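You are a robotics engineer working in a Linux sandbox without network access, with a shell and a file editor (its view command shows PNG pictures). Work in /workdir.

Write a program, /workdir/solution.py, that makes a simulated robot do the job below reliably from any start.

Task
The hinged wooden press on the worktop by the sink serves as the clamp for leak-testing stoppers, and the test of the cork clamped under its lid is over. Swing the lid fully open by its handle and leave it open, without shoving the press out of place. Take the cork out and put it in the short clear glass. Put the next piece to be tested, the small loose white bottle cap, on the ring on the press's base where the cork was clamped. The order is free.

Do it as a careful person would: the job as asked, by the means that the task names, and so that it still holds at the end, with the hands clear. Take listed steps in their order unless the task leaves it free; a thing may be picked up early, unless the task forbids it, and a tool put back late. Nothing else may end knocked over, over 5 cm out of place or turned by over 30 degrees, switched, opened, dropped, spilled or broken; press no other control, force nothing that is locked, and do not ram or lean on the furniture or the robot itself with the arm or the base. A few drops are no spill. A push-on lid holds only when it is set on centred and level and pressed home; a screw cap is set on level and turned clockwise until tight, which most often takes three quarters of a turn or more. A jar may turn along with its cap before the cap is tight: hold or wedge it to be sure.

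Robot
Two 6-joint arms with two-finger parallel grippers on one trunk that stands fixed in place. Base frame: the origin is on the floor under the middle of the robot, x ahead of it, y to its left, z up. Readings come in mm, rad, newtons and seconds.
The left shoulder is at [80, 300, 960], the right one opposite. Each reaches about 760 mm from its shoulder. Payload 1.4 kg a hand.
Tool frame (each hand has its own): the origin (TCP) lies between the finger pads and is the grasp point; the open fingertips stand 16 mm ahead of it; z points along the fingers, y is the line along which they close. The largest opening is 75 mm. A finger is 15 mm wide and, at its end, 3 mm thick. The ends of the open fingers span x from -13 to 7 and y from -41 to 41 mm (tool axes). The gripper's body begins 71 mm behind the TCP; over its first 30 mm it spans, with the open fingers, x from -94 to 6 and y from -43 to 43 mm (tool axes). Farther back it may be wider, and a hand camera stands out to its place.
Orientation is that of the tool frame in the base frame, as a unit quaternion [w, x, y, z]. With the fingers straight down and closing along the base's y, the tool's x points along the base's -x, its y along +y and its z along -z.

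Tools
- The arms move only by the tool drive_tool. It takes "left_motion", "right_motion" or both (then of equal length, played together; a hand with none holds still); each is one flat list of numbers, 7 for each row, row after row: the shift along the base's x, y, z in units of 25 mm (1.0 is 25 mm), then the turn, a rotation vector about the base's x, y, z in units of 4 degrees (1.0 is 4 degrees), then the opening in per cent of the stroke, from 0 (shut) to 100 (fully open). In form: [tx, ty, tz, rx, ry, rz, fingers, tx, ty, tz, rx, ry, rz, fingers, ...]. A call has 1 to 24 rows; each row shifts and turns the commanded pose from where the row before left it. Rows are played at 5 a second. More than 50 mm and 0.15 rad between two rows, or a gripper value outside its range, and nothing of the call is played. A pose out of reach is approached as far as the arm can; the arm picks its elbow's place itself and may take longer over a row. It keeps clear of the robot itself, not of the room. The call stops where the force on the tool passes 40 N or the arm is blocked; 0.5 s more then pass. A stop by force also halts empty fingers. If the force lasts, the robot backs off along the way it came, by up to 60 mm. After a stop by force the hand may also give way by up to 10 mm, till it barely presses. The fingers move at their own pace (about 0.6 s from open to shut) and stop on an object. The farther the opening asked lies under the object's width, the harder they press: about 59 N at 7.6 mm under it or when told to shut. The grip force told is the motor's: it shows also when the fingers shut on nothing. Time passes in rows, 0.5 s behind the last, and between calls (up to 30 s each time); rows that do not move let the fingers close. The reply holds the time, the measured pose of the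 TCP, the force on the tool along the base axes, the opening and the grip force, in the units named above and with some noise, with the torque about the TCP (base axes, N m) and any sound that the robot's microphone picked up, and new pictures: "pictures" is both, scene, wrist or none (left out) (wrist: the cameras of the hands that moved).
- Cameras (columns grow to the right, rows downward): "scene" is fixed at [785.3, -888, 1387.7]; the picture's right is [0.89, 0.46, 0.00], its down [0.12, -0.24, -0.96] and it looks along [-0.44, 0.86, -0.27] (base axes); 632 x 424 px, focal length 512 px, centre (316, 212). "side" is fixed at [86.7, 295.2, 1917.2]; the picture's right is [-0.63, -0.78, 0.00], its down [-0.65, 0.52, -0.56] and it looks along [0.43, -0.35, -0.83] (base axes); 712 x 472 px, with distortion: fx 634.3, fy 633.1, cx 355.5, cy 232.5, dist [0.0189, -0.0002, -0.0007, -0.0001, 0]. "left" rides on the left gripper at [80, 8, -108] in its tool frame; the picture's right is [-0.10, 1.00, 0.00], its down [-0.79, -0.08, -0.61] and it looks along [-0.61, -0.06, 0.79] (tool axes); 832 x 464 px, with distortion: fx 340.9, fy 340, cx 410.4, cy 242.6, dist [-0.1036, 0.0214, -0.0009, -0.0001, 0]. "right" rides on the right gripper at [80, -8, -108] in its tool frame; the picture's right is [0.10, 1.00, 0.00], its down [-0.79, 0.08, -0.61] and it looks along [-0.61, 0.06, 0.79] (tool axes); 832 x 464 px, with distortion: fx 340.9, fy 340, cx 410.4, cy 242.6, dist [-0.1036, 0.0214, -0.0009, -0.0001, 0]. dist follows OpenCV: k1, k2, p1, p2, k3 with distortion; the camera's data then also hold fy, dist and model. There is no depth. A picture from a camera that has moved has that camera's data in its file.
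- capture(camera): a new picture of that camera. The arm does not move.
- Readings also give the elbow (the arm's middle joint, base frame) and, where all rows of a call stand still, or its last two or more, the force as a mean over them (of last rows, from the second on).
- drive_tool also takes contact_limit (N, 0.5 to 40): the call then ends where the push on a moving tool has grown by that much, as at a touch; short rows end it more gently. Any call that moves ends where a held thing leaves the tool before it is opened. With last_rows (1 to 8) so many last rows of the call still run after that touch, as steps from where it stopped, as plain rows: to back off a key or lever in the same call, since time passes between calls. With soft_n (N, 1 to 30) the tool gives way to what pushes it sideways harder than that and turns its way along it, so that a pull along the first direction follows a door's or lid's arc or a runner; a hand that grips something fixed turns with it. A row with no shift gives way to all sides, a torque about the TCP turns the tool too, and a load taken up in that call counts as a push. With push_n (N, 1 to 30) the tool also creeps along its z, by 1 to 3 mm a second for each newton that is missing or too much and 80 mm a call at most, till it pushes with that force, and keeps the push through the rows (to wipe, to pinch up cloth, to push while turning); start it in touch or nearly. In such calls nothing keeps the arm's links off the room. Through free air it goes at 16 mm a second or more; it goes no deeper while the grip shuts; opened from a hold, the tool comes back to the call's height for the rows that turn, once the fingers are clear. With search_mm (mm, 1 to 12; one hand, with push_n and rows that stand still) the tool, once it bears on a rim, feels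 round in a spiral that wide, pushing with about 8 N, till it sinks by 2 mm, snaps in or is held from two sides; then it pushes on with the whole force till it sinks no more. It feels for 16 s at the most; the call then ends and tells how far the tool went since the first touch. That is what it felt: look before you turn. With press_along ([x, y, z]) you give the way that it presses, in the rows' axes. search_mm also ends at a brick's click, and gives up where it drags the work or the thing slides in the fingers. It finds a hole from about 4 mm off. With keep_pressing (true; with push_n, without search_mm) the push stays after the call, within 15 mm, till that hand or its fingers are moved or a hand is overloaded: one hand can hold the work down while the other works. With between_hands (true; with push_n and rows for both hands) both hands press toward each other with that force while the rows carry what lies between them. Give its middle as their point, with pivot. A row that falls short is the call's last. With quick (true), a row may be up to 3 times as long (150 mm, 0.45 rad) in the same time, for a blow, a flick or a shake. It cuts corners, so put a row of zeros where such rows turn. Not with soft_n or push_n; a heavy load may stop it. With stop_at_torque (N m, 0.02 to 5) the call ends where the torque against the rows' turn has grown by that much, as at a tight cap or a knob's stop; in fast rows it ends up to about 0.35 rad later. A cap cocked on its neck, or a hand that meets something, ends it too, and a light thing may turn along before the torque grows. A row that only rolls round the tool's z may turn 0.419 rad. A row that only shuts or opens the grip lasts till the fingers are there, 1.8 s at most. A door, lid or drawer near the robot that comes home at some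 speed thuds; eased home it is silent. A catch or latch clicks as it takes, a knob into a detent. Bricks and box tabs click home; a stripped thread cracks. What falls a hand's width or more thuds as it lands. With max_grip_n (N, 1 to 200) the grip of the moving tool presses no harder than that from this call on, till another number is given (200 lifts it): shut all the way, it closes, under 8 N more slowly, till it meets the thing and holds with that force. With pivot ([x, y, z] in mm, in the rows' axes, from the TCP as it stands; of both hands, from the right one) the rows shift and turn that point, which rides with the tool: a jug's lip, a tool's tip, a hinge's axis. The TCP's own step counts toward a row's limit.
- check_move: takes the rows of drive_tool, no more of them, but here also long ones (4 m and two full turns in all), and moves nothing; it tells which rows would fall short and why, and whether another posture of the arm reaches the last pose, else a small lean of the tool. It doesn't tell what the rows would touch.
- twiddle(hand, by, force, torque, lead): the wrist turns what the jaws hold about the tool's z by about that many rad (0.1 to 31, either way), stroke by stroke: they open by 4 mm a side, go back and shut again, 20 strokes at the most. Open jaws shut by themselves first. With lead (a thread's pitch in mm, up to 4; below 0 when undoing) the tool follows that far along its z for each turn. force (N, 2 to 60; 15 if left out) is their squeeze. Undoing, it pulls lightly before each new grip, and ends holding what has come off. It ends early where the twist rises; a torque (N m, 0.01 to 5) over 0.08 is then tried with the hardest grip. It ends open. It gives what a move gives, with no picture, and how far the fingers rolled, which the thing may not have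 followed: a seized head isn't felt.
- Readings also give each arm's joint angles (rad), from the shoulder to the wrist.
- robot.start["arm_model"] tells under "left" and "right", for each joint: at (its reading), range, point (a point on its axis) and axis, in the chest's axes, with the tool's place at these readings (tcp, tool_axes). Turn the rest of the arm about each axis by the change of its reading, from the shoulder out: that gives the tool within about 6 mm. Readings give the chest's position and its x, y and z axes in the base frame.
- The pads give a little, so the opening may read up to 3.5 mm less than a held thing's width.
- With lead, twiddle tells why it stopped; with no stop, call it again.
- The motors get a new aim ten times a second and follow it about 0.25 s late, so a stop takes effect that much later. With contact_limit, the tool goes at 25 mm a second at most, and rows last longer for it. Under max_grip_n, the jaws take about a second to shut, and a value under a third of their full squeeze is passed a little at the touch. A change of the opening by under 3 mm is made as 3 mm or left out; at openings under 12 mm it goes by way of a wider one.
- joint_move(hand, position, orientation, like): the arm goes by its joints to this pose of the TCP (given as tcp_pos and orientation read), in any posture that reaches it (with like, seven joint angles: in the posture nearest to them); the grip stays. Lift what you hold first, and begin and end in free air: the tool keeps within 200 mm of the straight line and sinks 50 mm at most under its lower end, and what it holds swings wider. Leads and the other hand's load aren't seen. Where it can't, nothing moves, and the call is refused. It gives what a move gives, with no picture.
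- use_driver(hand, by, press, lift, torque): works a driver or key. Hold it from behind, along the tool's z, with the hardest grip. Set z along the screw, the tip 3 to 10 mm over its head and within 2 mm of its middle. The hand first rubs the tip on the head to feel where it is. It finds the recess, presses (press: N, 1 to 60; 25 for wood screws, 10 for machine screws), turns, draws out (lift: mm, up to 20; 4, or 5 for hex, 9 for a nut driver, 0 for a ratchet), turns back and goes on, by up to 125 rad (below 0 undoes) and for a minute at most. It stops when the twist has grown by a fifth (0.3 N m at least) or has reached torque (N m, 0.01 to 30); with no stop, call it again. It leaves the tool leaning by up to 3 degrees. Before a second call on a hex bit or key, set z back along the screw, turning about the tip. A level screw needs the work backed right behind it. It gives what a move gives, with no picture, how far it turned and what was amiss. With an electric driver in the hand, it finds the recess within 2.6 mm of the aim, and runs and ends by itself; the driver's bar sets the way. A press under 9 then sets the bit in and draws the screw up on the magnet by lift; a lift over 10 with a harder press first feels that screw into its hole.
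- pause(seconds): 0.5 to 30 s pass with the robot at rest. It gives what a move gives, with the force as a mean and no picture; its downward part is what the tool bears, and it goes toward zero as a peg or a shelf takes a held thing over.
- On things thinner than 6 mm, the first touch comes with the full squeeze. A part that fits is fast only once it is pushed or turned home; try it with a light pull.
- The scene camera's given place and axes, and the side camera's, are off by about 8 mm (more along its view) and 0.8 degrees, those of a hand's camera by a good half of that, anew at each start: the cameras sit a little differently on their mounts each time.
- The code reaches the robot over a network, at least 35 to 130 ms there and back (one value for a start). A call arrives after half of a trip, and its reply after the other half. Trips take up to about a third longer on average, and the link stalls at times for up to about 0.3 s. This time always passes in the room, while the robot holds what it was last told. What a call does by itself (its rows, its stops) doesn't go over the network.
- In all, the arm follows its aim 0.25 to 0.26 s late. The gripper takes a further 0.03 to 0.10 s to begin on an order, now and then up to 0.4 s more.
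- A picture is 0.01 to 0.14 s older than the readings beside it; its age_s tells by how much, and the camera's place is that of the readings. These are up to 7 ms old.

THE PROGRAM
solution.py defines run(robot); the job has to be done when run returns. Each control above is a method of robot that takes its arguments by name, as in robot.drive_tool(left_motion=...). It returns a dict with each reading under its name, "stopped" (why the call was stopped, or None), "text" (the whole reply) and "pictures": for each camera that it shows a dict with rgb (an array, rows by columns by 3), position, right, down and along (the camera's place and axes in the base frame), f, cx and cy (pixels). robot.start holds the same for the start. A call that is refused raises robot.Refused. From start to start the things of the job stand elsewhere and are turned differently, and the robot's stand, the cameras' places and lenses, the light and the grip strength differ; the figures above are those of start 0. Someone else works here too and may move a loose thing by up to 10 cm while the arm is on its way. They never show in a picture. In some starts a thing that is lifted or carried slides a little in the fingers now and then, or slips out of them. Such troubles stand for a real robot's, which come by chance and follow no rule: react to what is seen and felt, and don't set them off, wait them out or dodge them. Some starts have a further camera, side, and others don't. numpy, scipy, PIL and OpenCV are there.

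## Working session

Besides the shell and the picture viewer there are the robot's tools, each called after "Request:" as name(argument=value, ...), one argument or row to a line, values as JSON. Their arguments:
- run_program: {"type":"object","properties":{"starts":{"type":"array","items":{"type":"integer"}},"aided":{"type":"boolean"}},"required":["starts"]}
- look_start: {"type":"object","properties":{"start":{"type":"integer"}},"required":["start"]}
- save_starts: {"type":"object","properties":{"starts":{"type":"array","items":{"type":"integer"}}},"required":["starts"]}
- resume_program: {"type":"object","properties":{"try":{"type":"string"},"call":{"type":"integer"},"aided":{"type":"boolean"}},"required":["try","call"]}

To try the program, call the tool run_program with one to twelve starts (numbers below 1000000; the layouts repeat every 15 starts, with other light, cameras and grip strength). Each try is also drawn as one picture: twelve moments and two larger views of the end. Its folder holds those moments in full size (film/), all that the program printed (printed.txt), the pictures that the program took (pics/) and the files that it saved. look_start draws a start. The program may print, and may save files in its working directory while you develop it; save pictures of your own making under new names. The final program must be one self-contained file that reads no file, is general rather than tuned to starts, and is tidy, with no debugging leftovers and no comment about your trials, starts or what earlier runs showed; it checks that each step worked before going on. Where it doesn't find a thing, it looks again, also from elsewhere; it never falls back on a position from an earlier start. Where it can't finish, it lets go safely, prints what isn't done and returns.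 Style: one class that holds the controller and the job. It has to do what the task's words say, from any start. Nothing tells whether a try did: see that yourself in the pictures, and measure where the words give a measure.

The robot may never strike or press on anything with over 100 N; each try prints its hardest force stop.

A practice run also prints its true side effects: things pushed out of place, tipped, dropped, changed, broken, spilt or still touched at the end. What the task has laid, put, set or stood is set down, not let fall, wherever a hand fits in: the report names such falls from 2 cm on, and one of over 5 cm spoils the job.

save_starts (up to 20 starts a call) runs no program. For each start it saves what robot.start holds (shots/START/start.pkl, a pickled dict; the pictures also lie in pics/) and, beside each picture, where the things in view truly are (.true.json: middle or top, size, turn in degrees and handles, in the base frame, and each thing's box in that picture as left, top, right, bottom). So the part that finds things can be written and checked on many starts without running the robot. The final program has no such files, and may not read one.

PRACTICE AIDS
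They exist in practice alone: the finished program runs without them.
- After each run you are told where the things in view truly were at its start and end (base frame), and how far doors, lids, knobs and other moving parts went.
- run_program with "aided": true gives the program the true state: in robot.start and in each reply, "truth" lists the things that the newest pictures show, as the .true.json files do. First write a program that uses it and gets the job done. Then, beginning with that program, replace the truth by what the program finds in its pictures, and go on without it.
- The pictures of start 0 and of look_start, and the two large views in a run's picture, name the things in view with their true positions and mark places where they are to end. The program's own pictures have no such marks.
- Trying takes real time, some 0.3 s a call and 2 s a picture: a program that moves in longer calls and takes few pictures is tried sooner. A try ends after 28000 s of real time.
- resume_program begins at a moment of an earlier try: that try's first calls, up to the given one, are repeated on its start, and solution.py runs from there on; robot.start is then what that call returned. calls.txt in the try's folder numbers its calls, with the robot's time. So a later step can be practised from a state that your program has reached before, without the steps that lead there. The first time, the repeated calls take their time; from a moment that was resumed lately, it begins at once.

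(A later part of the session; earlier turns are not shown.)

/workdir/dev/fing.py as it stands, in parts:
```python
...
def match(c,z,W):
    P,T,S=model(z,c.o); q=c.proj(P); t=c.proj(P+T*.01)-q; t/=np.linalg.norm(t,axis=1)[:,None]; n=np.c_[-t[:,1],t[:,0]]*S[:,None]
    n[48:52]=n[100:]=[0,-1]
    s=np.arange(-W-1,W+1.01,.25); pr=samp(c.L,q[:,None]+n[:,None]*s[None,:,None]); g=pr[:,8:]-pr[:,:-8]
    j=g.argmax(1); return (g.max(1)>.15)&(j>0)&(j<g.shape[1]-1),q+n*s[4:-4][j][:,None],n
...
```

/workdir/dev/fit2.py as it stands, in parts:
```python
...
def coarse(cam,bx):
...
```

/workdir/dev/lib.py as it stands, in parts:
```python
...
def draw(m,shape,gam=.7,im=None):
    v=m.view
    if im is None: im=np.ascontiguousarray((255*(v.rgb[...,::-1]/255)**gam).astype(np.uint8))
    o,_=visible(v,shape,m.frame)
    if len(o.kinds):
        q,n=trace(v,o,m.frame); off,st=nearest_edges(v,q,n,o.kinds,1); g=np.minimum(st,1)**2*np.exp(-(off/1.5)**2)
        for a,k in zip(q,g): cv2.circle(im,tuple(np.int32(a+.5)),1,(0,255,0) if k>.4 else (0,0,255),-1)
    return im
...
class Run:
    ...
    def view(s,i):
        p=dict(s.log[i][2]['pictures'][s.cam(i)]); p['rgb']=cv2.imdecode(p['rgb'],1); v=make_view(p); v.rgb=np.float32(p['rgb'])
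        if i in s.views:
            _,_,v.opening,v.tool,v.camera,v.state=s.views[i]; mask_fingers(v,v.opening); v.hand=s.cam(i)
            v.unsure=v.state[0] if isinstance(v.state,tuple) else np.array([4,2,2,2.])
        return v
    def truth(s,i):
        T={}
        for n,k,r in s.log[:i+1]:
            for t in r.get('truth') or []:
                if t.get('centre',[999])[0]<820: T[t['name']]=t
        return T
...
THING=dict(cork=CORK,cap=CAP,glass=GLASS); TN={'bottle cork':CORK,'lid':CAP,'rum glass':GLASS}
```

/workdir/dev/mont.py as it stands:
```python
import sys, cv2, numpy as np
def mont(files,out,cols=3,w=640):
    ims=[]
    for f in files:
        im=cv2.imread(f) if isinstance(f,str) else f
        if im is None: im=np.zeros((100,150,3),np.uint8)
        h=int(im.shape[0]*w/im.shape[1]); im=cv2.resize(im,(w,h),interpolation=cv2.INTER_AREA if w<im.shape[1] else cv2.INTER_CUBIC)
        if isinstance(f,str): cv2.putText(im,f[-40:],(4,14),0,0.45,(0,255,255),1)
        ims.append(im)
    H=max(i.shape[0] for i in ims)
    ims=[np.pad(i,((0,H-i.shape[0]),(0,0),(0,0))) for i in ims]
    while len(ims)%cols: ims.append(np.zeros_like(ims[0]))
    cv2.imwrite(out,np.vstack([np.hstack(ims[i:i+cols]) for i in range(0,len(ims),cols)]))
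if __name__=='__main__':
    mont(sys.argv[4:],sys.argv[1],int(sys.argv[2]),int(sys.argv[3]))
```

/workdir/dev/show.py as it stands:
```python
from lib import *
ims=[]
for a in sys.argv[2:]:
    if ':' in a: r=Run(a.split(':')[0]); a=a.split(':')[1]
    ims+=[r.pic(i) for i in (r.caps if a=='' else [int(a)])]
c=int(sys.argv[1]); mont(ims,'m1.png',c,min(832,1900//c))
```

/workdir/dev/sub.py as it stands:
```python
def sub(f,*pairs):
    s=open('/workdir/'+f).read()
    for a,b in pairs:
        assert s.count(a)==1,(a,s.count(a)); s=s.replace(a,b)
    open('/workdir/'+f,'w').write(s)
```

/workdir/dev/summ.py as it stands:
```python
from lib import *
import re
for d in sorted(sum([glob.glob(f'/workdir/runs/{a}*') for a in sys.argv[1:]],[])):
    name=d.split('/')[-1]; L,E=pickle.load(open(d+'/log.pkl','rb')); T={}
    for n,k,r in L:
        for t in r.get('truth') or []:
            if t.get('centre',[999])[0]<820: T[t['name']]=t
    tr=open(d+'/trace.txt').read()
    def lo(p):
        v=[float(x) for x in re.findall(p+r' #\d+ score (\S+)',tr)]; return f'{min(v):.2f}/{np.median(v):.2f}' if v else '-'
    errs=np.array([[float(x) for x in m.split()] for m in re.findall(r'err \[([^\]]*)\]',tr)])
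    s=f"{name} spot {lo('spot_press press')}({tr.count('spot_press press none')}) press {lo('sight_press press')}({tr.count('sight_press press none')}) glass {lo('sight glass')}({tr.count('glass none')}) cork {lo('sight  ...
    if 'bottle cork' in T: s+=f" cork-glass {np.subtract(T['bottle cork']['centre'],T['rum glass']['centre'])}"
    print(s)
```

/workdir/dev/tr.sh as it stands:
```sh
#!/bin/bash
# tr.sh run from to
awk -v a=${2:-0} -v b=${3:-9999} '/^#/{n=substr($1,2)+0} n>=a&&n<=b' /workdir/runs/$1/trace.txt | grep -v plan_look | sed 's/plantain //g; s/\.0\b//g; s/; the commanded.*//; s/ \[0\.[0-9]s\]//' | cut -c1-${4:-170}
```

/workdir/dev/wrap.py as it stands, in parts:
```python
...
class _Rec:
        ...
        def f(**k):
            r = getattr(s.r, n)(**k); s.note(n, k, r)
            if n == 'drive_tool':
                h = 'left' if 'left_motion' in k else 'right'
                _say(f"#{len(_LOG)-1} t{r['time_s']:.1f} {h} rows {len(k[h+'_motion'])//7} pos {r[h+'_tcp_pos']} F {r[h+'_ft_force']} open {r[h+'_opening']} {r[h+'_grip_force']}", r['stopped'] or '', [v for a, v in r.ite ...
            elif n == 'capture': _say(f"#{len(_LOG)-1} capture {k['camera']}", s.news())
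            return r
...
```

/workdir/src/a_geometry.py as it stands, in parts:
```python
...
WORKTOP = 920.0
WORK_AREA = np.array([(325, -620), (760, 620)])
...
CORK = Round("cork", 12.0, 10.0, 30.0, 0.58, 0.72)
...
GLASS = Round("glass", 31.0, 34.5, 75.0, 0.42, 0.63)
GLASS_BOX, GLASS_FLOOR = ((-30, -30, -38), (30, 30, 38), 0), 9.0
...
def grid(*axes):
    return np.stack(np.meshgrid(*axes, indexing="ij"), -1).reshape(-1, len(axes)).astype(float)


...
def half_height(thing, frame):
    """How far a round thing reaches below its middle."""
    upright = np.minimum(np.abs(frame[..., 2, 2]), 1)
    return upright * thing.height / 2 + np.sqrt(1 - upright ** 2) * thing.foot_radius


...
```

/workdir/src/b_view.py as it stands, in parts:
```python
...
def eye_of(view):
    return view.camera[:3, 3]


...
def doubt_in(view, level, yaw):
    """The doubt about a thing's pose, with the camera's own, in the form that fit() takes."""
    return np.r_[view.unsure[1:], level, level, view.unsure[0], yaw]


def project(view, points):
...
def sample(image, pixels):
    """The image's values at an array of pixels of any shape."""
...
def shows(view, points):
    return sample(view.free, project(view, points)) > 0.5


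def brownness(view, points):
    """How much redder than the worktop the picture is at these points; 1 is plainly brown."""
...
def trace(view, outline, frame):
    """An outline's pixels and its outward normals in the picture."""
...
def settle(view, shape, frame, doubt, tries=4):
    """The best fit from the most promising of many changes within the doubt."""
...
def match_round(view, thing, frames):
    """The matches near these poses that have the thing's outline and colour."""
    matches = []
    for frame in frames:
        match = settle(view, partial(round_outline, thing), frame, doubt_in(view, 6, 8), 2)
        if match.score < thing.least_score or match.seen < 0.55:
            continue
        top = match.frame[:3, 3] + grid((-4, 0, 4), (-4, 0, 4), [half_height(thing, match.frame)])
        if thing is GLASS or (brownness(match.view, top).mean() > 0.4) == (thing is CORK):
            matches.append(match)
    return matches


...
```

Request:
run_program(
  starts=[63,65,68,69,70,71],
  aided=true,
)

```text
start 63: the program ran to its end; ended at 149 s after 80 calls; force stops 0; side effects: none; picture: runs/020_start63/film.png
truly, at the start (base frame, mm): plantain press lid middle [591.0, 6.0, 994.0], turned to 14.5 degrees (shut 0.0, open 112.0); bottle cork middle [597.0, 10.0, 963.0], turned -90.0 degrees; rum glass middle [379.0, 270.0, 958.0], turned -54.0 degrees; lid middle [520.0, -250.0, 928.0], turned -90.0 degrees; ring on the plantain press top [597.0, 10.0, 948.0], turned 120.0 degrees; cutlery cupboard left drawer middle [519.0, 230.0, 765.0], slid to 0.0 (shut 0.0, open 420.0); plantain press middle [562.0, -11.0, 948.0], turned -60.0 degrees
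truly, at the end (base frame, mm): plantain press lid middle [720.0, 81.0, 1050.0], turned to 112.0 degrees (shut 0.0, open 112.0); rum glass middle [379.0, 270.0, 958.0], turned -54.0 degrees; lid middle [599.0, 11.0, 956.0], turned -67.0 degrees; ring on the plantain press top [597.0, 10.0, 948.0], turned 120.0 degrees; plantain press middle [562.0, -11.0, 948.0], turned -60.0 degrees; cutlery cupboard left drawer middle [519.0, 230.0, 765.0], slid to 0.0 (shut 0.0, open 420.0); cutlery cupboard right drawer middle [519.0, -214.0, 765.0], slid to 0.0 (shut 0.0, open 420.0)
truly, parts that move: plantain press lid turns from 0 (shut) to 112 (open) degrees: 14.5 at the start, 14.5 to 112 on the way, 112 at the end; cutlery cupboard left drawer slides from 0 (shut) to 420 (open) mm: 0 at the start, 0 to 0 on the way, 0 at the end; cutlery cupboard right drawer slides from 0 (shut) to 420 (open) mm: 0 at the start, 0 to 0 on the way, 0 at the end; spray bottle trigger turns from 0 (shut) to 20 (open) degrees: -0 at the start, -0 to -0 on the way, -0 at the end
DROP cork [379.1, 265.2, 1048.0]
Setback: the cork slipped out of the fingers
DROP cap [522.9, -167.8, 1005.5]
Setback: the cap slipped out of the fingers
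Done.
mount [85. 93.] time 148.8 calls 81

start 65: the program ran to its end; ended at 203 s after 112 calls; force stops 0; side effects: none; picture: runs/020_start65/film.png
truly, at the start (base frame, mm): plantain press lid middle [591.0, 6.0, 994.0], turned to 14.5 degrees (shut 0.0, open 112.0); bottle cork middle [597.0, 10.0, 963.0], turned -90.0 degrees; rum glass middle [491.0, 206.0, 958.0], turned -81.0 degrees; lid middle [520.0, -250.0, 928.0], turned -90.0 degrees; ring on the plantain press top [597.0, 10.0, 948.0], turned 120.0 degrees; cutlery cupboard left drawer middle [519.0, 230.0, 765.0], slid to 0.0 (shut 0.0, open 420.0); plantain press middle [562.0, -11.0, 948.0], turned -60.0 degrees
truly, at the end (base frame, mm): plantain press lid middle [720.0, 81.0, 1050.0], turned to 112.0 degrees (shut 0.0, open 112.0); bottle cork middle [496.0, 204.0, 940.0], turned -105.0 degrees; rum glass middle [491.0, 206.0, 958.0], turned -80.0 degrees; lid middle [597.0, 12.0, 956.0], turned -66.0 degrees; ring on the plantain press top [597.0, 10.0, 948.0], turned 120.0 degrees; plantain press middle [562.0, -10.0, 948.0], turned -60.0 degrees; cutlery cupboard left drawer middle [519.0, 230.0, 765.0], slid to 0.0 (shut 0.0, open 420.0)
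truly, parts that move: plantain press lid turns from 0 (shut) to 112 (open) degrees: 14.5 at the start, 14.5 to 112 on the way, 112 at the end; cutlery cupboard left drawer slides from 0 (shut) to 420 (open) mm: 0 at the start, 0 to 0 on the way, 0 at the end; cutlery cupboard right drawer slides from 0 (shut) to 420 (open) mm: 0 at the start, 0 to 0 on the way, 0 at the end; spray bottle trigger turns from 0 (shut) to 20 (open) degrees: -0 at the start, -0 to -0 on the way, -0 at the end
DROP cork [539.8, 91.7, 1027.1]
Setback: the cork slipped out of the fingers
DROP cap [559.3, -19.1, 1010.9]
Setback: the cap slipped out of the fingers
Done.
mount [86. 92.] time 202.9 calls 113

start 68: the program ran to its end; ended at 233 s after 118 calls; force stops 0; side effects: none; picture: runs/020_start68/film.png
truly, at the start (base frame, mm): plantain press lid middle [591.0, 6.0, 994.0], turned to 14.5 degrees (shut 0.0, open 112.0); bottle cork middle [597.0, 10.0, 963.0], turned -90.0 degrees; rum glass middle [441.0, 268.0, 958.0], turned -97.0 degrees; lid middle [520.0, -250.0, 928.0], turned -90.0 degrees; ring on the plantain press top [597.0, 10.0, 948.0], turned 120.0 degrees; cutlery cupboard left drawer middle [519.0, 230.0, 765.0], slid to 0.0 (shut 0.0, open 420.0); plantain press middle [562.0, -11.0, 948.0], turned -60.0 degrees
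truly, at the end (base frame, mm): plantain press lid middle [720.0, 81.0, 1050.0], turned to 112.0 degrees (shut 0.0, open 112.0); rum glass middle [441.0, 268.0, 958.0], turned -98.0 degrees; lid middle [596.0, 9.0, 956.0], turned -64.0 degrees; ring on the plantain press top [597.0, 10.0, 948.0], turned 120.0 degrees; plantain press middle [562.0, -10.0, 948.0], turned -60.0 degrees; cutlery cupboard left drawer middle [519.0, 230.0, 765.0], slid to 0.0 (shut 0.0, open 420.0)
truly, parts that move: plantain press lid turns from 0 (shut) to 112 (open) degrees: 14.5 at the start, 14.5 to 112 on the way, 112 at the end; cutlery cupboard left drawer slides from 0 (shut) to 420 (open) mm: 0 at the start, 0 to 0 on the way, 0 at the end; cutlery cupboard right drawer slides from 0 (shut) to 420 (open) mm: 0 at the start, 0 to 0 on the way, 0 at the end; spray bottle trigger turns from 0 (shut) to 20 (open) degrees: -0 at the start, -0 to -0 on the way, -0 at the end
Setback: the cork stands elsewhere
DROP cork [465.8, 219.3, 1059.5]
Setback: the cork slipped out of the fingers
DROP cap [554.8, -15.9, 1004.5]
Setback: the cap slipped out of the fingers
Done.
mount [80. 94.] time 233.3 calls 119

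start 69: the program ran to its end; ended at 152 s after 84 calls; force stops 0; side effects: none; picture: runs/020_start69/film.png
truly, at the start (base frame, mm): plantain press lid middle [591.0, 6.0, 994.0], turned to 14.5 degrees (shut 0.0, open 112.0); bottle cork middle [597.0, 10.0, 963.0], turned -90.0 degrees; rum glass middle [364.0, 222.0, 958.0], turned 20.0 degrees; lid middle [520.0, -250.0, 928.0], turned -90.0 degrees; ring on the plantain press top [597.0, 10.0, 948.0], turned 120.0 degrees; cutlery cupboard left drawer middle [519.0, 230.0, 765.0], slid to 0.0 (shut 0.0, open 420.0); plantain press middle [562.0, -11.0, 948.0], turned -60.0 degrees
truly, at the end (base frame, mm): plantain press lid middle [720.0, 81.0, 1050.0], turned to 112.0 degrees (shut 0.0, open 112.0); rum glass middle [364.0, 222.0, 958.0], turned 20.0 degrees; lid middle [597.0, 9.0, 956.0], turned -67.0 degrees; ring on the plantain press top [597.0, 10.0, 948.0], turned 120.0 degrees; plantain press middle [562.0, -11.0, 948.0], turned -60.0 degrees; cutlery cupboard left drawer middle [519.0, 230.0, 765.0], slid to 0.0 (shut 0.0, open 420.0); cutlery cupboard right drawer middle [519.0, -214.0, 765.0], slid to 0.0 (shut 0.0, open 420.0)
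truly, parts that move: plantain press lid turns from 0 (shut) to 112 (open) degrees: 14.5 at the start, 14.5 to 112 on the way, 112 at the end; cutlery cupboard left drawer slides from 0 (shut) to 420 (open) mm: 0 at the start, 0 to 0 on the way, 0 at the end; cutlery cupboard right drawer slides from 0 (shut) to 420 (open) mm: 0 at the start, 0 to 0 on the way, 0 at the end; spray bottle trigger turns from 0 (shut) to 20 (open) degrees: -0 at the start, -0 to -0 on the way, -0 at the end
DROP cork [357.4, 220.0, 1043.7]
Setback: the cork slipped out of the fingers
DROP cap [555.3, -13.9, 1018.1]
Setback: the cap slipped out of the fingers
Done.
mount [90. 93.] time 152.0 calls 85

start 70: the program ran to its end; ended at 167 s after 89 calls; force stops 0; side effects: none; picture: runs/020_start70/film.png
truly, at the start (base frame, mm): plantain press lid middle [591.0, 6.0, 994.0], turned to 14.5 degrees (shut 0.0, open 112.0); bottle cork middle [597.0, 10.0, 963.0], turned -90.0 degrees; rum glass middle [524.0, 213.0, 958.0], turned -177.0 degrees; lid middle [520.0, -250.0, 928.0], turned -90.0 degrees; ring on the plantain press top [597.0, 10.0, 948.0], turned 120.0 degrees; cutlery cupboard left drawer middle [519.0, 230.0, 765.0], slid to 0.0 (shut 0.0, open 420.0); plantain press middle [562.0, -11.0, 948.0], turned -60.0 degrees
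truly, at the end (base frame, mm): plantain press lid middle [720.0, 81.0, 1050.0], turned to 112.0 degrees (shut 0.0, open 112.0); rum glass middle [524.0, 213.0, 958.0], turned -177.0 degrees; lid middle [596.0, 10.0, 956.0], turned -66.0 degrees; ring on the plantain press top [597.0, 10.0, 948.0], turned 120.0 degrees; plantain press middle [562.0, -10.0, 948.0], turned -60.0 degrees; cutlery cupboard left drawer middle [519.0, 230.0, 765.0], slid to 0.0 (shut 0.0, open 420.0)
truly, parts that move: plantain press lid turns from 0 (shut) to 112 (open) degrees: 14.5 at the start, 14.5 to 112 on the way, 112 at the end; cutlery cupboard left drawer slides from 0 (shut) to 420 (open) mm: 0 at the start, 0 to 0 on the way, 0 at the end; cutlery cupboard right drawer slides from 0 (shut) to 420 (open) mm: 0 at the start, 0 to 0 on the way, 0 at the end; spray bottle trigger turns from 0 (shut) to 20 (open) degrees: -0 at the start, -0 to -0 on the way, -0 at the end
Setback: the cork stands elsewhere
DROP cork [527.5, 208.8, 1049.4]
Setback: the cork slipped out of the fingers
DROP cap [488.3, -232.1, 990.7]
Setback: the cap slipped out of the fingers
Done.
mount [73. 92.] time 166.6 calls 90

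start 71: the program ran to its end; ended at 1328 s after 240 calls; force stops 0; side effects: none; picture: runs/020_start71/film.png
truly, at the start (base frame, mm): plantain press lid middle [591.0, 6.0, 994.0], turned to 14.5 degrees (shut 0.0, open 112.0); bottle cork middle [597.0, 10.0, 963.0], turned -90.0 degrees; rum glass middle [441.0, 224.0, 958.0], turned 109.0 degrees; lid middle [520.0, -250.0, 928.0], turned -90.0 degrees; ring on the plantain press top [597.0, 10.0, 948.0], turned 120.0 degrees; cutlery cupboard left drawer middle [519.0, 230.0, 765.0], slid to 0.0 (shut 0.0, open 420.0); plantain press middle [562.0, -11.0, 948.0], turned -60.0 degrees
truly, at the end (base frame, mm): plantain press lid middle [720.0, 81.0, 1050.0], turned to 112.0 degrees (shut 0.0, open 112.0); bottle cork middle [473.0, 94.0, 931.0], turned -113.0 degrees; rum glass middle [438.0, 146.0, 958.0], turned 111.0 degrees; lid middle [596.0, 10.0, 956.0], turned -53.0 degrees; ring on the plantain press top [597.0, 10.0, 948.0], turned 120.0 degrees; plantain press middle [562.0, -11.0, 948.0], turned -60.0 degrees; cutlery cupboard right drawer middle [519.0, -214.0, 765.0], slid to 0.0 (shut 0.0, open 420.0); cutlery cupboard left drawer middle [519.0, 230.0, 765.0], slid to 0.0 (shut 0.0, open 420.0)
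truly, parts that move: plantain press lid turns from 0 (shut) to 112 (open) degrees: 14.5 at the start, 14.5 to 112 on the way, 112 at the end; cutlery cupboard left drawer slides from 0 (shut) to 420 (open) mm: 0 at the start, 0 to 0 on the way, 0 at the end; cutlery cupboard right drawer slides from 0 (shut) to 420 (open) mm: 0 at the start, 0 to 0 on the way, 0 at the end; spray bottle trigger turns from 0 (shut) to 20 (open) degrees: -0 at the start, -0 to -0 on the way, -0 at the end
DROP cork [480.6, 108.4, 1045.9]
Setback: the cork slipped out of the fingers
Setback: the cork is not where it was
Setback: the cork is not where it was
Setback: the cork is not where it was
Setback: the cork is not where it was
Setback: the cork is not to be seen
Setback: the cork is not to be seen
DROP cap [556.1, -27.8, 1005.7]
Setback: the cap slipped out of the fingers
Not done: the cork is not in the glass
mount [87. 93.] time 1327.7 calls 241
```

```bash
cd /workdir/dev; python3 summ.py 020 | sed 's/spot.*errz//'; ./tr.sh 020_start71 30 110 150 | grep -v "sight_press\|plan_into" | grep -v "rows" | head -70
```

```text
020_start63  -5.1,2.8 cork-glass [  5.  -7. -18.]
020_start65  -7.6,3.2 cork-glass [  5.  -2. -18.]
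020_start68  -3.9,3.5 cork-glass [-10.   1. -14.]
020_start69  -13.1,1.3 cork-glass [ -2.  -4. -14.]
020_start70  -4.9,4.7 cork-glass [  8.   2. -18.]
020_start71  -4.6,4.6 cork-glass [ 35. -52. -27.]
#30 capture left 
    sight cork #30 score 0.87 seen 1.00 at [586.6   6.  960.7] up 1 yaw 0
#32 capture left 
    sight cork #32 score 0.90 seen 1.00 at [587.3   5.7 961. ] up 1 yaw 0.5
#34 capture left 
    sight cork #34 score 0.90 seen 1.00 at [586.    6.1 961.7] up 1 yaw 0.5
#36 capture left 
    sight cork #36 score 0.83 seen 1.00 at [585.    6.3 962.3] up 1 yaw 0.8 err [ 1.2  0.9 -0.6]
#44 capture left {'bottle cork': ([473, 94, 931], 93)}
    sight glass #44 score 0.76 seen 1.00 at [428.9 143.4 956.5] up 1 yaw 148.1
    cork_in_glass False
#46 capture left 
    scan True cork none [] [14.6s]
#48 capture left 
    scan True cork #48 score 0.80 seen 1.00 at [456.9  92.3 932.7] up 0 yaw 158.7 [0.8, 0.79, 0.79, 0.78] [13.9s]
    plan_pick left cost inf goal [461.   94.9 941. ] lean 14 head -148
    plan_pick right cost 4.69 goal [456.1  83.1 939.9] lean 40 head 85
#51 capture right 
    scan False cork none []
    sight cork none [1.0s]
#54 capture right 
    sight glass #54 score 0.83 seen 1.00 at [427.3 144.8 956.8] up 1 yaw 148.1
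    cork_in_glass False
#56 capture right 
    scan True cork #56 score 0.60 seen 1.00 at [459.8  91.2 930.9] up 0 yaw 157.9 [0.6, 0.59] [13.6s]
#59 capture left 
    scan True cork #59 score 0.76 seen 1.00 at [456.1  92.8 932.9] up 0 yaw 159.3 [0.76, 0.75, 0.74, 0.73] [13.5s]
    plan_pick left cost inf goal [460.2  95.4 941.2] lean 14 head -148
    plan_pick right cost 4.15 goal [454.   83.5 939.9] lean 42 head 77
#62 capture right 
    scan False cork none [] [1.0s]
    sight cork none [1.0s]
#65 capture right 
    sight glass #65 score 0.84 seen 1.00 at [427.2 144.9 956.7] up 1 yaw 148.1
    cork_in_glass False
#67 capture right 
    scan True cork none [] [13.1s]
#70 capture left 
    scan True cork #70 score 0.60 seen 1.00 at [456.1  93.  933. ] up 0 yaw 158.3 [0.6, 0.6, 0.6, 0.6] [15.5s]
#72 capture left 
    scan True cork none [] [13.1s]
#74 capture left 
    scan True cork none [] [14.9s]
#76 capture left 
    scan True cork none [] [16.8s]
#78 capture left 
    scan True cork none [] [15.4s]
#80 capture left 
    scan True cork none [] [14.8s]
#82 capture left 
    scan True cork none [] [15.9s]
#84 capture left 
    scan True cork none [] [15.4s]
#86 capture left 
    scan True cork none [] [15.6s]
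#88 capture left 
    scan True cork none [] [9.3s]
#91 capture right 
    scan True cork #91 score 0.59 seen 1.00 at [445.6  65.3 934.4] up 0 yaw 151.7 [0.59] [16.3s]
#93 capture right 
    scan True cork none [] [15.7s]
#95 capture right 
    scan True cork none [] [15.7s]
#97 capture right 
    scan True cork none [] [9.8s]
    plan_pick left cost inf goal [460.2  95.6 941.4] lean 14 head -148
    plan_pick right cost 4.40 goal [454.   83.7 940.1] lean 42 head 77
#99 capture right 
    scan False cork none [] [1.0s]
    sight cork none [1.1s]
```

```bash
cd /workdir/dev; python3 show.py 2 020_start71:48 51 54 62
```

```text
(no output)
```

View /workdir/dev/m1.png

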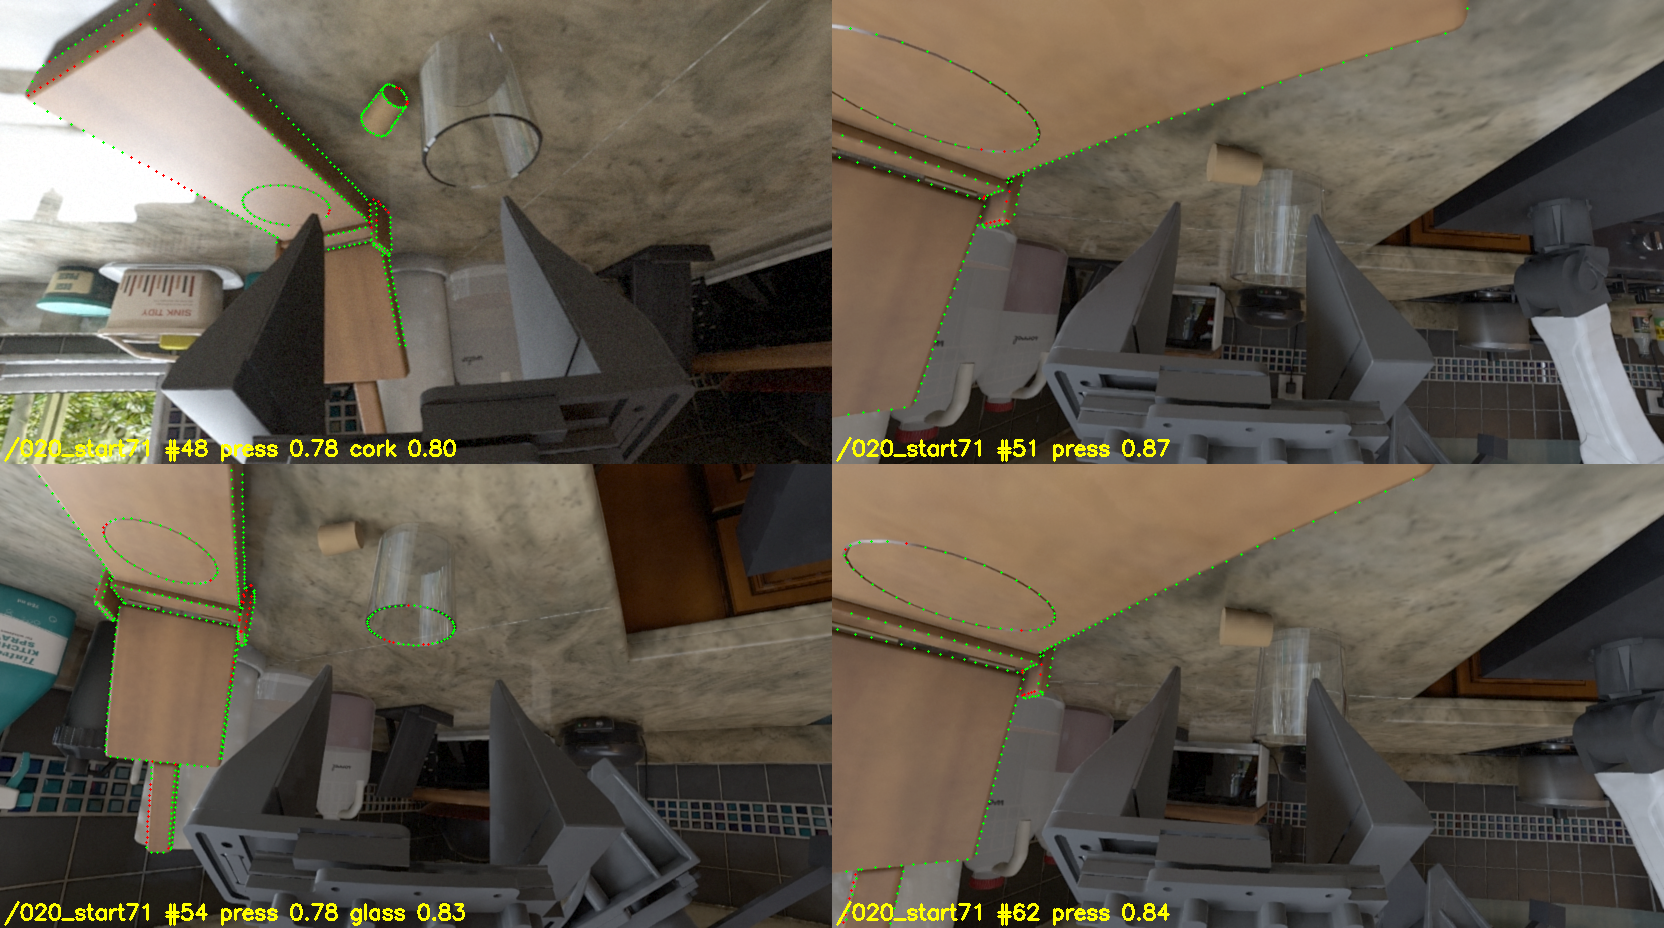

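```bash
cd /workdir/dev; cat > t27.py <<'EOF'
from lib import *
R=Run('020_start71'); ims=[]
for i in (51,62,99):
    v=R.view(i); f=v.state[3]['cork']
    m=settle(v,partial(round_outline,CORK),f,doubt_in(v,6,8),2)
    top = m.frame[:3, 3] + grid((-4, 0, 4), (-4, 0, 4), [half_height(CORK, m.frame)])
    print(i,f[:3,3],m.frame[:3,3],m.score,m.seen,brownness(m.view,top).mean(),v.unsure)
    im=draw(m,partial(round_outline,CORK)); u,w=np.int32(project(m.view,m.frame[:3,3])); ims.append(cv2.resize(im[w-60:w+60,u-60:u+60],(480,480)))
cv2.imwrite('m1.png',np.hstack(ims))
EOF
python3 t27.py
```

```text
51 [456.9  92.3 932.7] [459.8  89.2 933. ] 0.7311247931232592 1.0 0.35199824 [3.6 0.7 0.7 0.8]
62 [456.1  92.8 932.9] [459.4  89.1 932.4] 0.7208505982508356 1.0 0.37372553 [3.  0.7 0.7 0.7]
99 [456.1  93.  933. ] [459.7  91.1 933. ] 0.7429930942866915 1.0 0.33158624 [3.  0.6 0.7 0.7]
```

View /workdir/dev/m1.png

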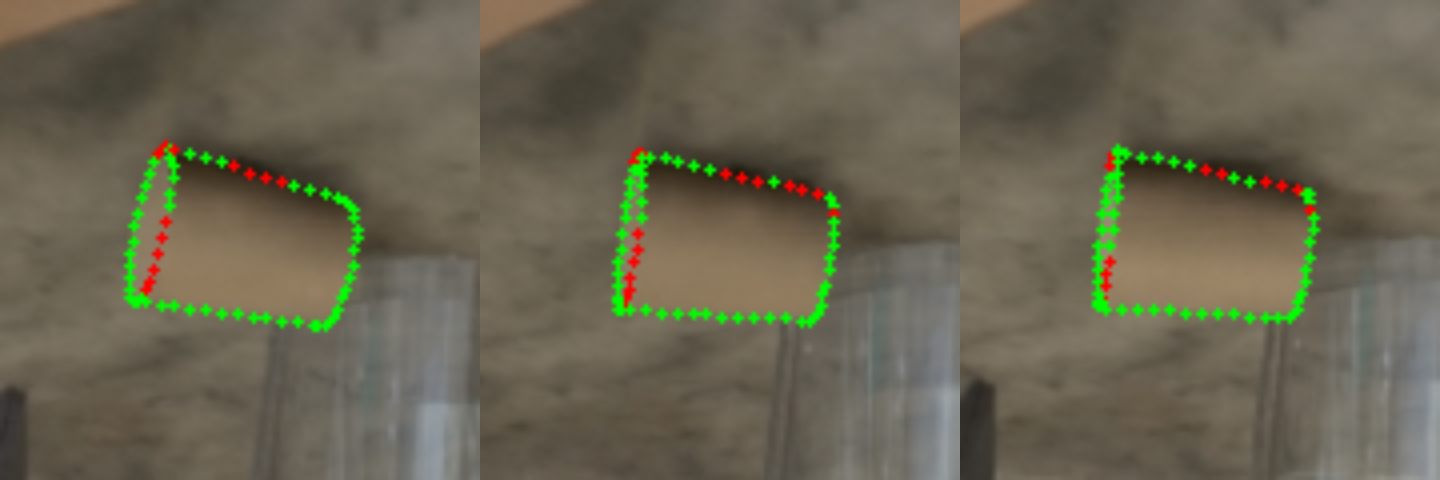

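```bash
cd /workdir/dev; cat > t28.py <<'EOF'
from lib import *
def br(view, points, pct):
    worktop = grid(*np.linspace(*WORK_AREA, 40).T, [WORKTOP])
    redness = view.coarse[..., 1]
    usual = sample(redness, project(view, worktop[shows(view, worktop)]))
    usual = np.percentile(usual if len(usual) > 30 else redness, pct)
    return sample(np.clip((redness - usual) / 0.12, 0, 1) * view.free, project(view, points))
VAR=[(0,50),(3,50),(3,35),(3,25)]
def test(w,f,thing): return [br(w,f[:3,3]+grid((-4,0,4),(-4,0,4),[half_height(thing,f)-d]),p).mean() for d,p in VAR]
rows=[]
for d in sorted(sum([glob.glob(f'/workdir/runs/{a}*') for a in sys.argv[1:]],[])):
    name=d.split('/')[-1]; R=Run(name); done=set()
    for i,kind,extra,f,c,sc in R.ev:
        if kind not in('cork','cap') or i not in R.views or (i,kind) in done: continue
        done.add((i,kind)); st=R.views[i][5]
        if st[4] or st[1] is None: continue
        T=R.truth(i); tn='bottle cork' if kind=='cork' else 'lid'
        if tn not in T: continue
        off=st[1][:3,3]-(677,56+50*(int(name.split('start')[1])%15==12),920)
        if np.linalg.norm(f[:3,3]-off-T[tn]['centre'])>18: continue
        w=R.view(i); w.camera=c
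        rows.append((kind,test(w,f,THING[kind]),name,i))
for kind in('cork','cap'):
    r=[x for x in rows if x[0]==kind]; a=np.array([x[1] for x in r]); print(kind,len(r)); print(np.percentile(a,(0,1,5,50,95,99,100),axis=0).T*100)
R=Run('020_start71')
for i in (51,62,99):
    v=R.view(i); m=settle(v,partial(round_outline,CORK),v.state[3]['cork'],doubt_in(v,6,8),2); print(np.array(test(m.view,m.frame,CORK))*100)
EOF
OMP_NUM_THREADS=1 python3 t28.py 016 017 018 019 020
```

```text
cork 283
[[ 43.8  50.6  72.5 100.  100.  100.  100. ]
 [ 11.3  67.3  82.8 100.  100.  100.  100. ]
 [ 50.7  81.1  98.2 100.  100.  100.  100. ]
 [ 84.3  94.9 100.  100.  100.  100.  100. ]]
cap 412
[[ 0.   0.   0.   0.   0.   1.2 16.3]
 [ 0.   0.   0.   0.   3.  19.5 72.2]
 [ 0.   0.   0.   0.   8.4 31.6 80.4]
 [ 0.   0.   0.   0.  18.9 33.6 82.2]]
[35.2 72.7 84.8 97.4]
[37.4 74.2 82.4 94. ]
[33.2 67.4 75.9 85.7]
```

```bash
cd /workdir/dev; sed -i 's/^VAR=.*/VAR=[(0,35),(0,25),(1,25),(0,15)]/' t28.py; OMP_NUM_THREADS=1 python3 t28.py 016 017 018 019 020
```

```text
cork 283
[[ 59.8  61.8  90.4 100.  100.  100.  100. ]
 [ 64.7  68.  100.  100.  100.  100.  100. ]
 [ 77.   86.6 100.  100.  100.  100.  100. ]
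 [ 73.2  79.6 100.  100.  100.  100.  100. ]]
cap 412
[[ 0.   0.   0.   0.   1.2 19.5 31.1]
 [ 0.   0.   0.   0.   7.9 21.9 31.3]
 [ 0.   0.   0.   0.   7.5 21.1 31.4]
 [ 0.   0.   0.   0.  11.3 26.3 51.5]]
[46.6 63.3 79.1 85. ]
[45.5 57.2 73.8 73.7]
[41.6 51.5 66.3 76.3]
```

```bash
cd /workdir/dev; cat > t29.py <<'EOF'
from lib import *
import re
def br(view, points, pct):
    worktop = grid(*np.linspace(*WORK_AREA, 40).T, [WORKTOP])
    redness = view.coarse[..., 1]
    usual = sample(redness, project(view, worktop[shows(view, worktop)]))
    usual = np.percentile(usual if len(usual) > 30 else redness, pct)
    return sample(np.clip((redness - usual) / 0.12, 0, 1) * view.free, project(view, points))
rows=[]
for d in sorted(sum([glob.glob(f'/workdir/runs/{a}*') for a in sys.argv[1:]],[])):
    name=d.split('/')[-1]; R=Run(name); G=list({e[0]:e for e in R.ev if e[1]=='glass' and e[5]>.55}.values())
    tr=open(d+'/trace.txt').read(); yes=[int(x) for x in re.findall(r'sight glass #(\d+).*\n\s+cork_in_glass True',tr)]
    for i,kind,extra,f,c,sc in G:
        v=R.view(i)
        if v.state[4] or v.opening<70 or np.linalg.norm(f[:3,3]-eye_of(v))>340 or (yes and i>yes[0]): continue
        v.camera=c
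        floor = grid(*[np.arange(-24, 25, 2)] * 2, [GLASS_FLOOR + 11 - GLASS.height / 2]); floor = floor[np.linalg.norm(floor[:, :2], axis=1) < 24]+f[:3,3]
        rows.append((i in yes,[np.mean(br(v,floor,p)>t) for p,t in ((50,.5),(25,.5),(25,.7),(25,.85))],name,i))
for y in (False,True):
    r=[x for x in rows if x[0]==y]; a=np.array([x[1] for x in r]); print(y,len(r)); print(np.percentile(a,(0,5,50,95,100),axis=0).T*100)
    print([(x[2],x[3]) for x in sorted(r,key=lambda x:x[1][2]*(1 if y else -1))[:3]])
EOF
OMP_NUM_THREADS=1 python3 t29.py 014 015 016 017 018 019 020
```

```text
False 158
[[  0.    0.    0.    0.    7.8]
 [  0.    9.9  99.5 100.  100. ]
 [  0.    0.   91.4 100.  100. ]
 [  0.    0.   44.3  97.9 100. ]]
[('014_start111', 28), ('015_start37', 24), ('016_start37', 23)]
True 57
[[ 34.1  39.6  50.6  59.5  70.5]
 [ 77.6  83.6  99.8 100.  100. ]
 [ 55.1  60.5  92.2 100.  100. ]
 [ 50.3  52.5  74.8  97.6 100. ]]
[('017_start47', 54), ('015_start35', 61), ('018_start60', 46)]
```

```bash
cd /workdir/dev; sed -i 's/^VAR=.*/VAR=[(0.5,50),(1,50),(1.5,50),(2,50)]/' t28.py; OMP_NUM_THREADS=1 python3 t28.py 016 017 018 019 020
```

```text
cork 283
[[ 52.4  58.2  74.6 100.  100.  100.  100. ]
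 [ 34.4  64.7  77.1 100.  100.  100.  100. ]
 [ 19.8  65.6  81.7 100.  100.  100.  100. ]
 [ 11.6  66.1  80.7 100.  100.  100.  100. ]]
cap 412
[[ 0.   0.   0.   0.   0.   1.2 16.3]
 [ 0.   0.   0.   0.   0.   2.2 16.4]
 [ 0.   0.   0.   0.   0.   4.6 16.5]
 [ 0.   0.   0.   0.   0.   6.6 30.1]]
[43.3 51.4 58.6 64.6]
[46.  53.9 60.9 66.9]
[40.7 48.  54.5 59.9]
```

```bash
cd /workdir/dev; python3 - <<'EOF'
from sub import sub
sub('src/b_view.py',
('''        top = match.frame[:3, 3] + grid((-4, 0, 4), (-4, 0, 4), [half_height(thing, match.frame)])
        if thing is GLASS or (brownness(match.view, top).mean() > 0.4) == (thing is CORK):
''','''        top = grid((-4, 0, 4), (-4, 0, 4), [half_height(thing, match.frame) - 0.5])
        brown = brownness(match.view, match.frame[:3, 3] + top).mean() > 0.28
        if thing is GLASS or brown == (thing is CORK):
'''))
EOF
./build.sh wrap drop
```

```text
(no output)
```

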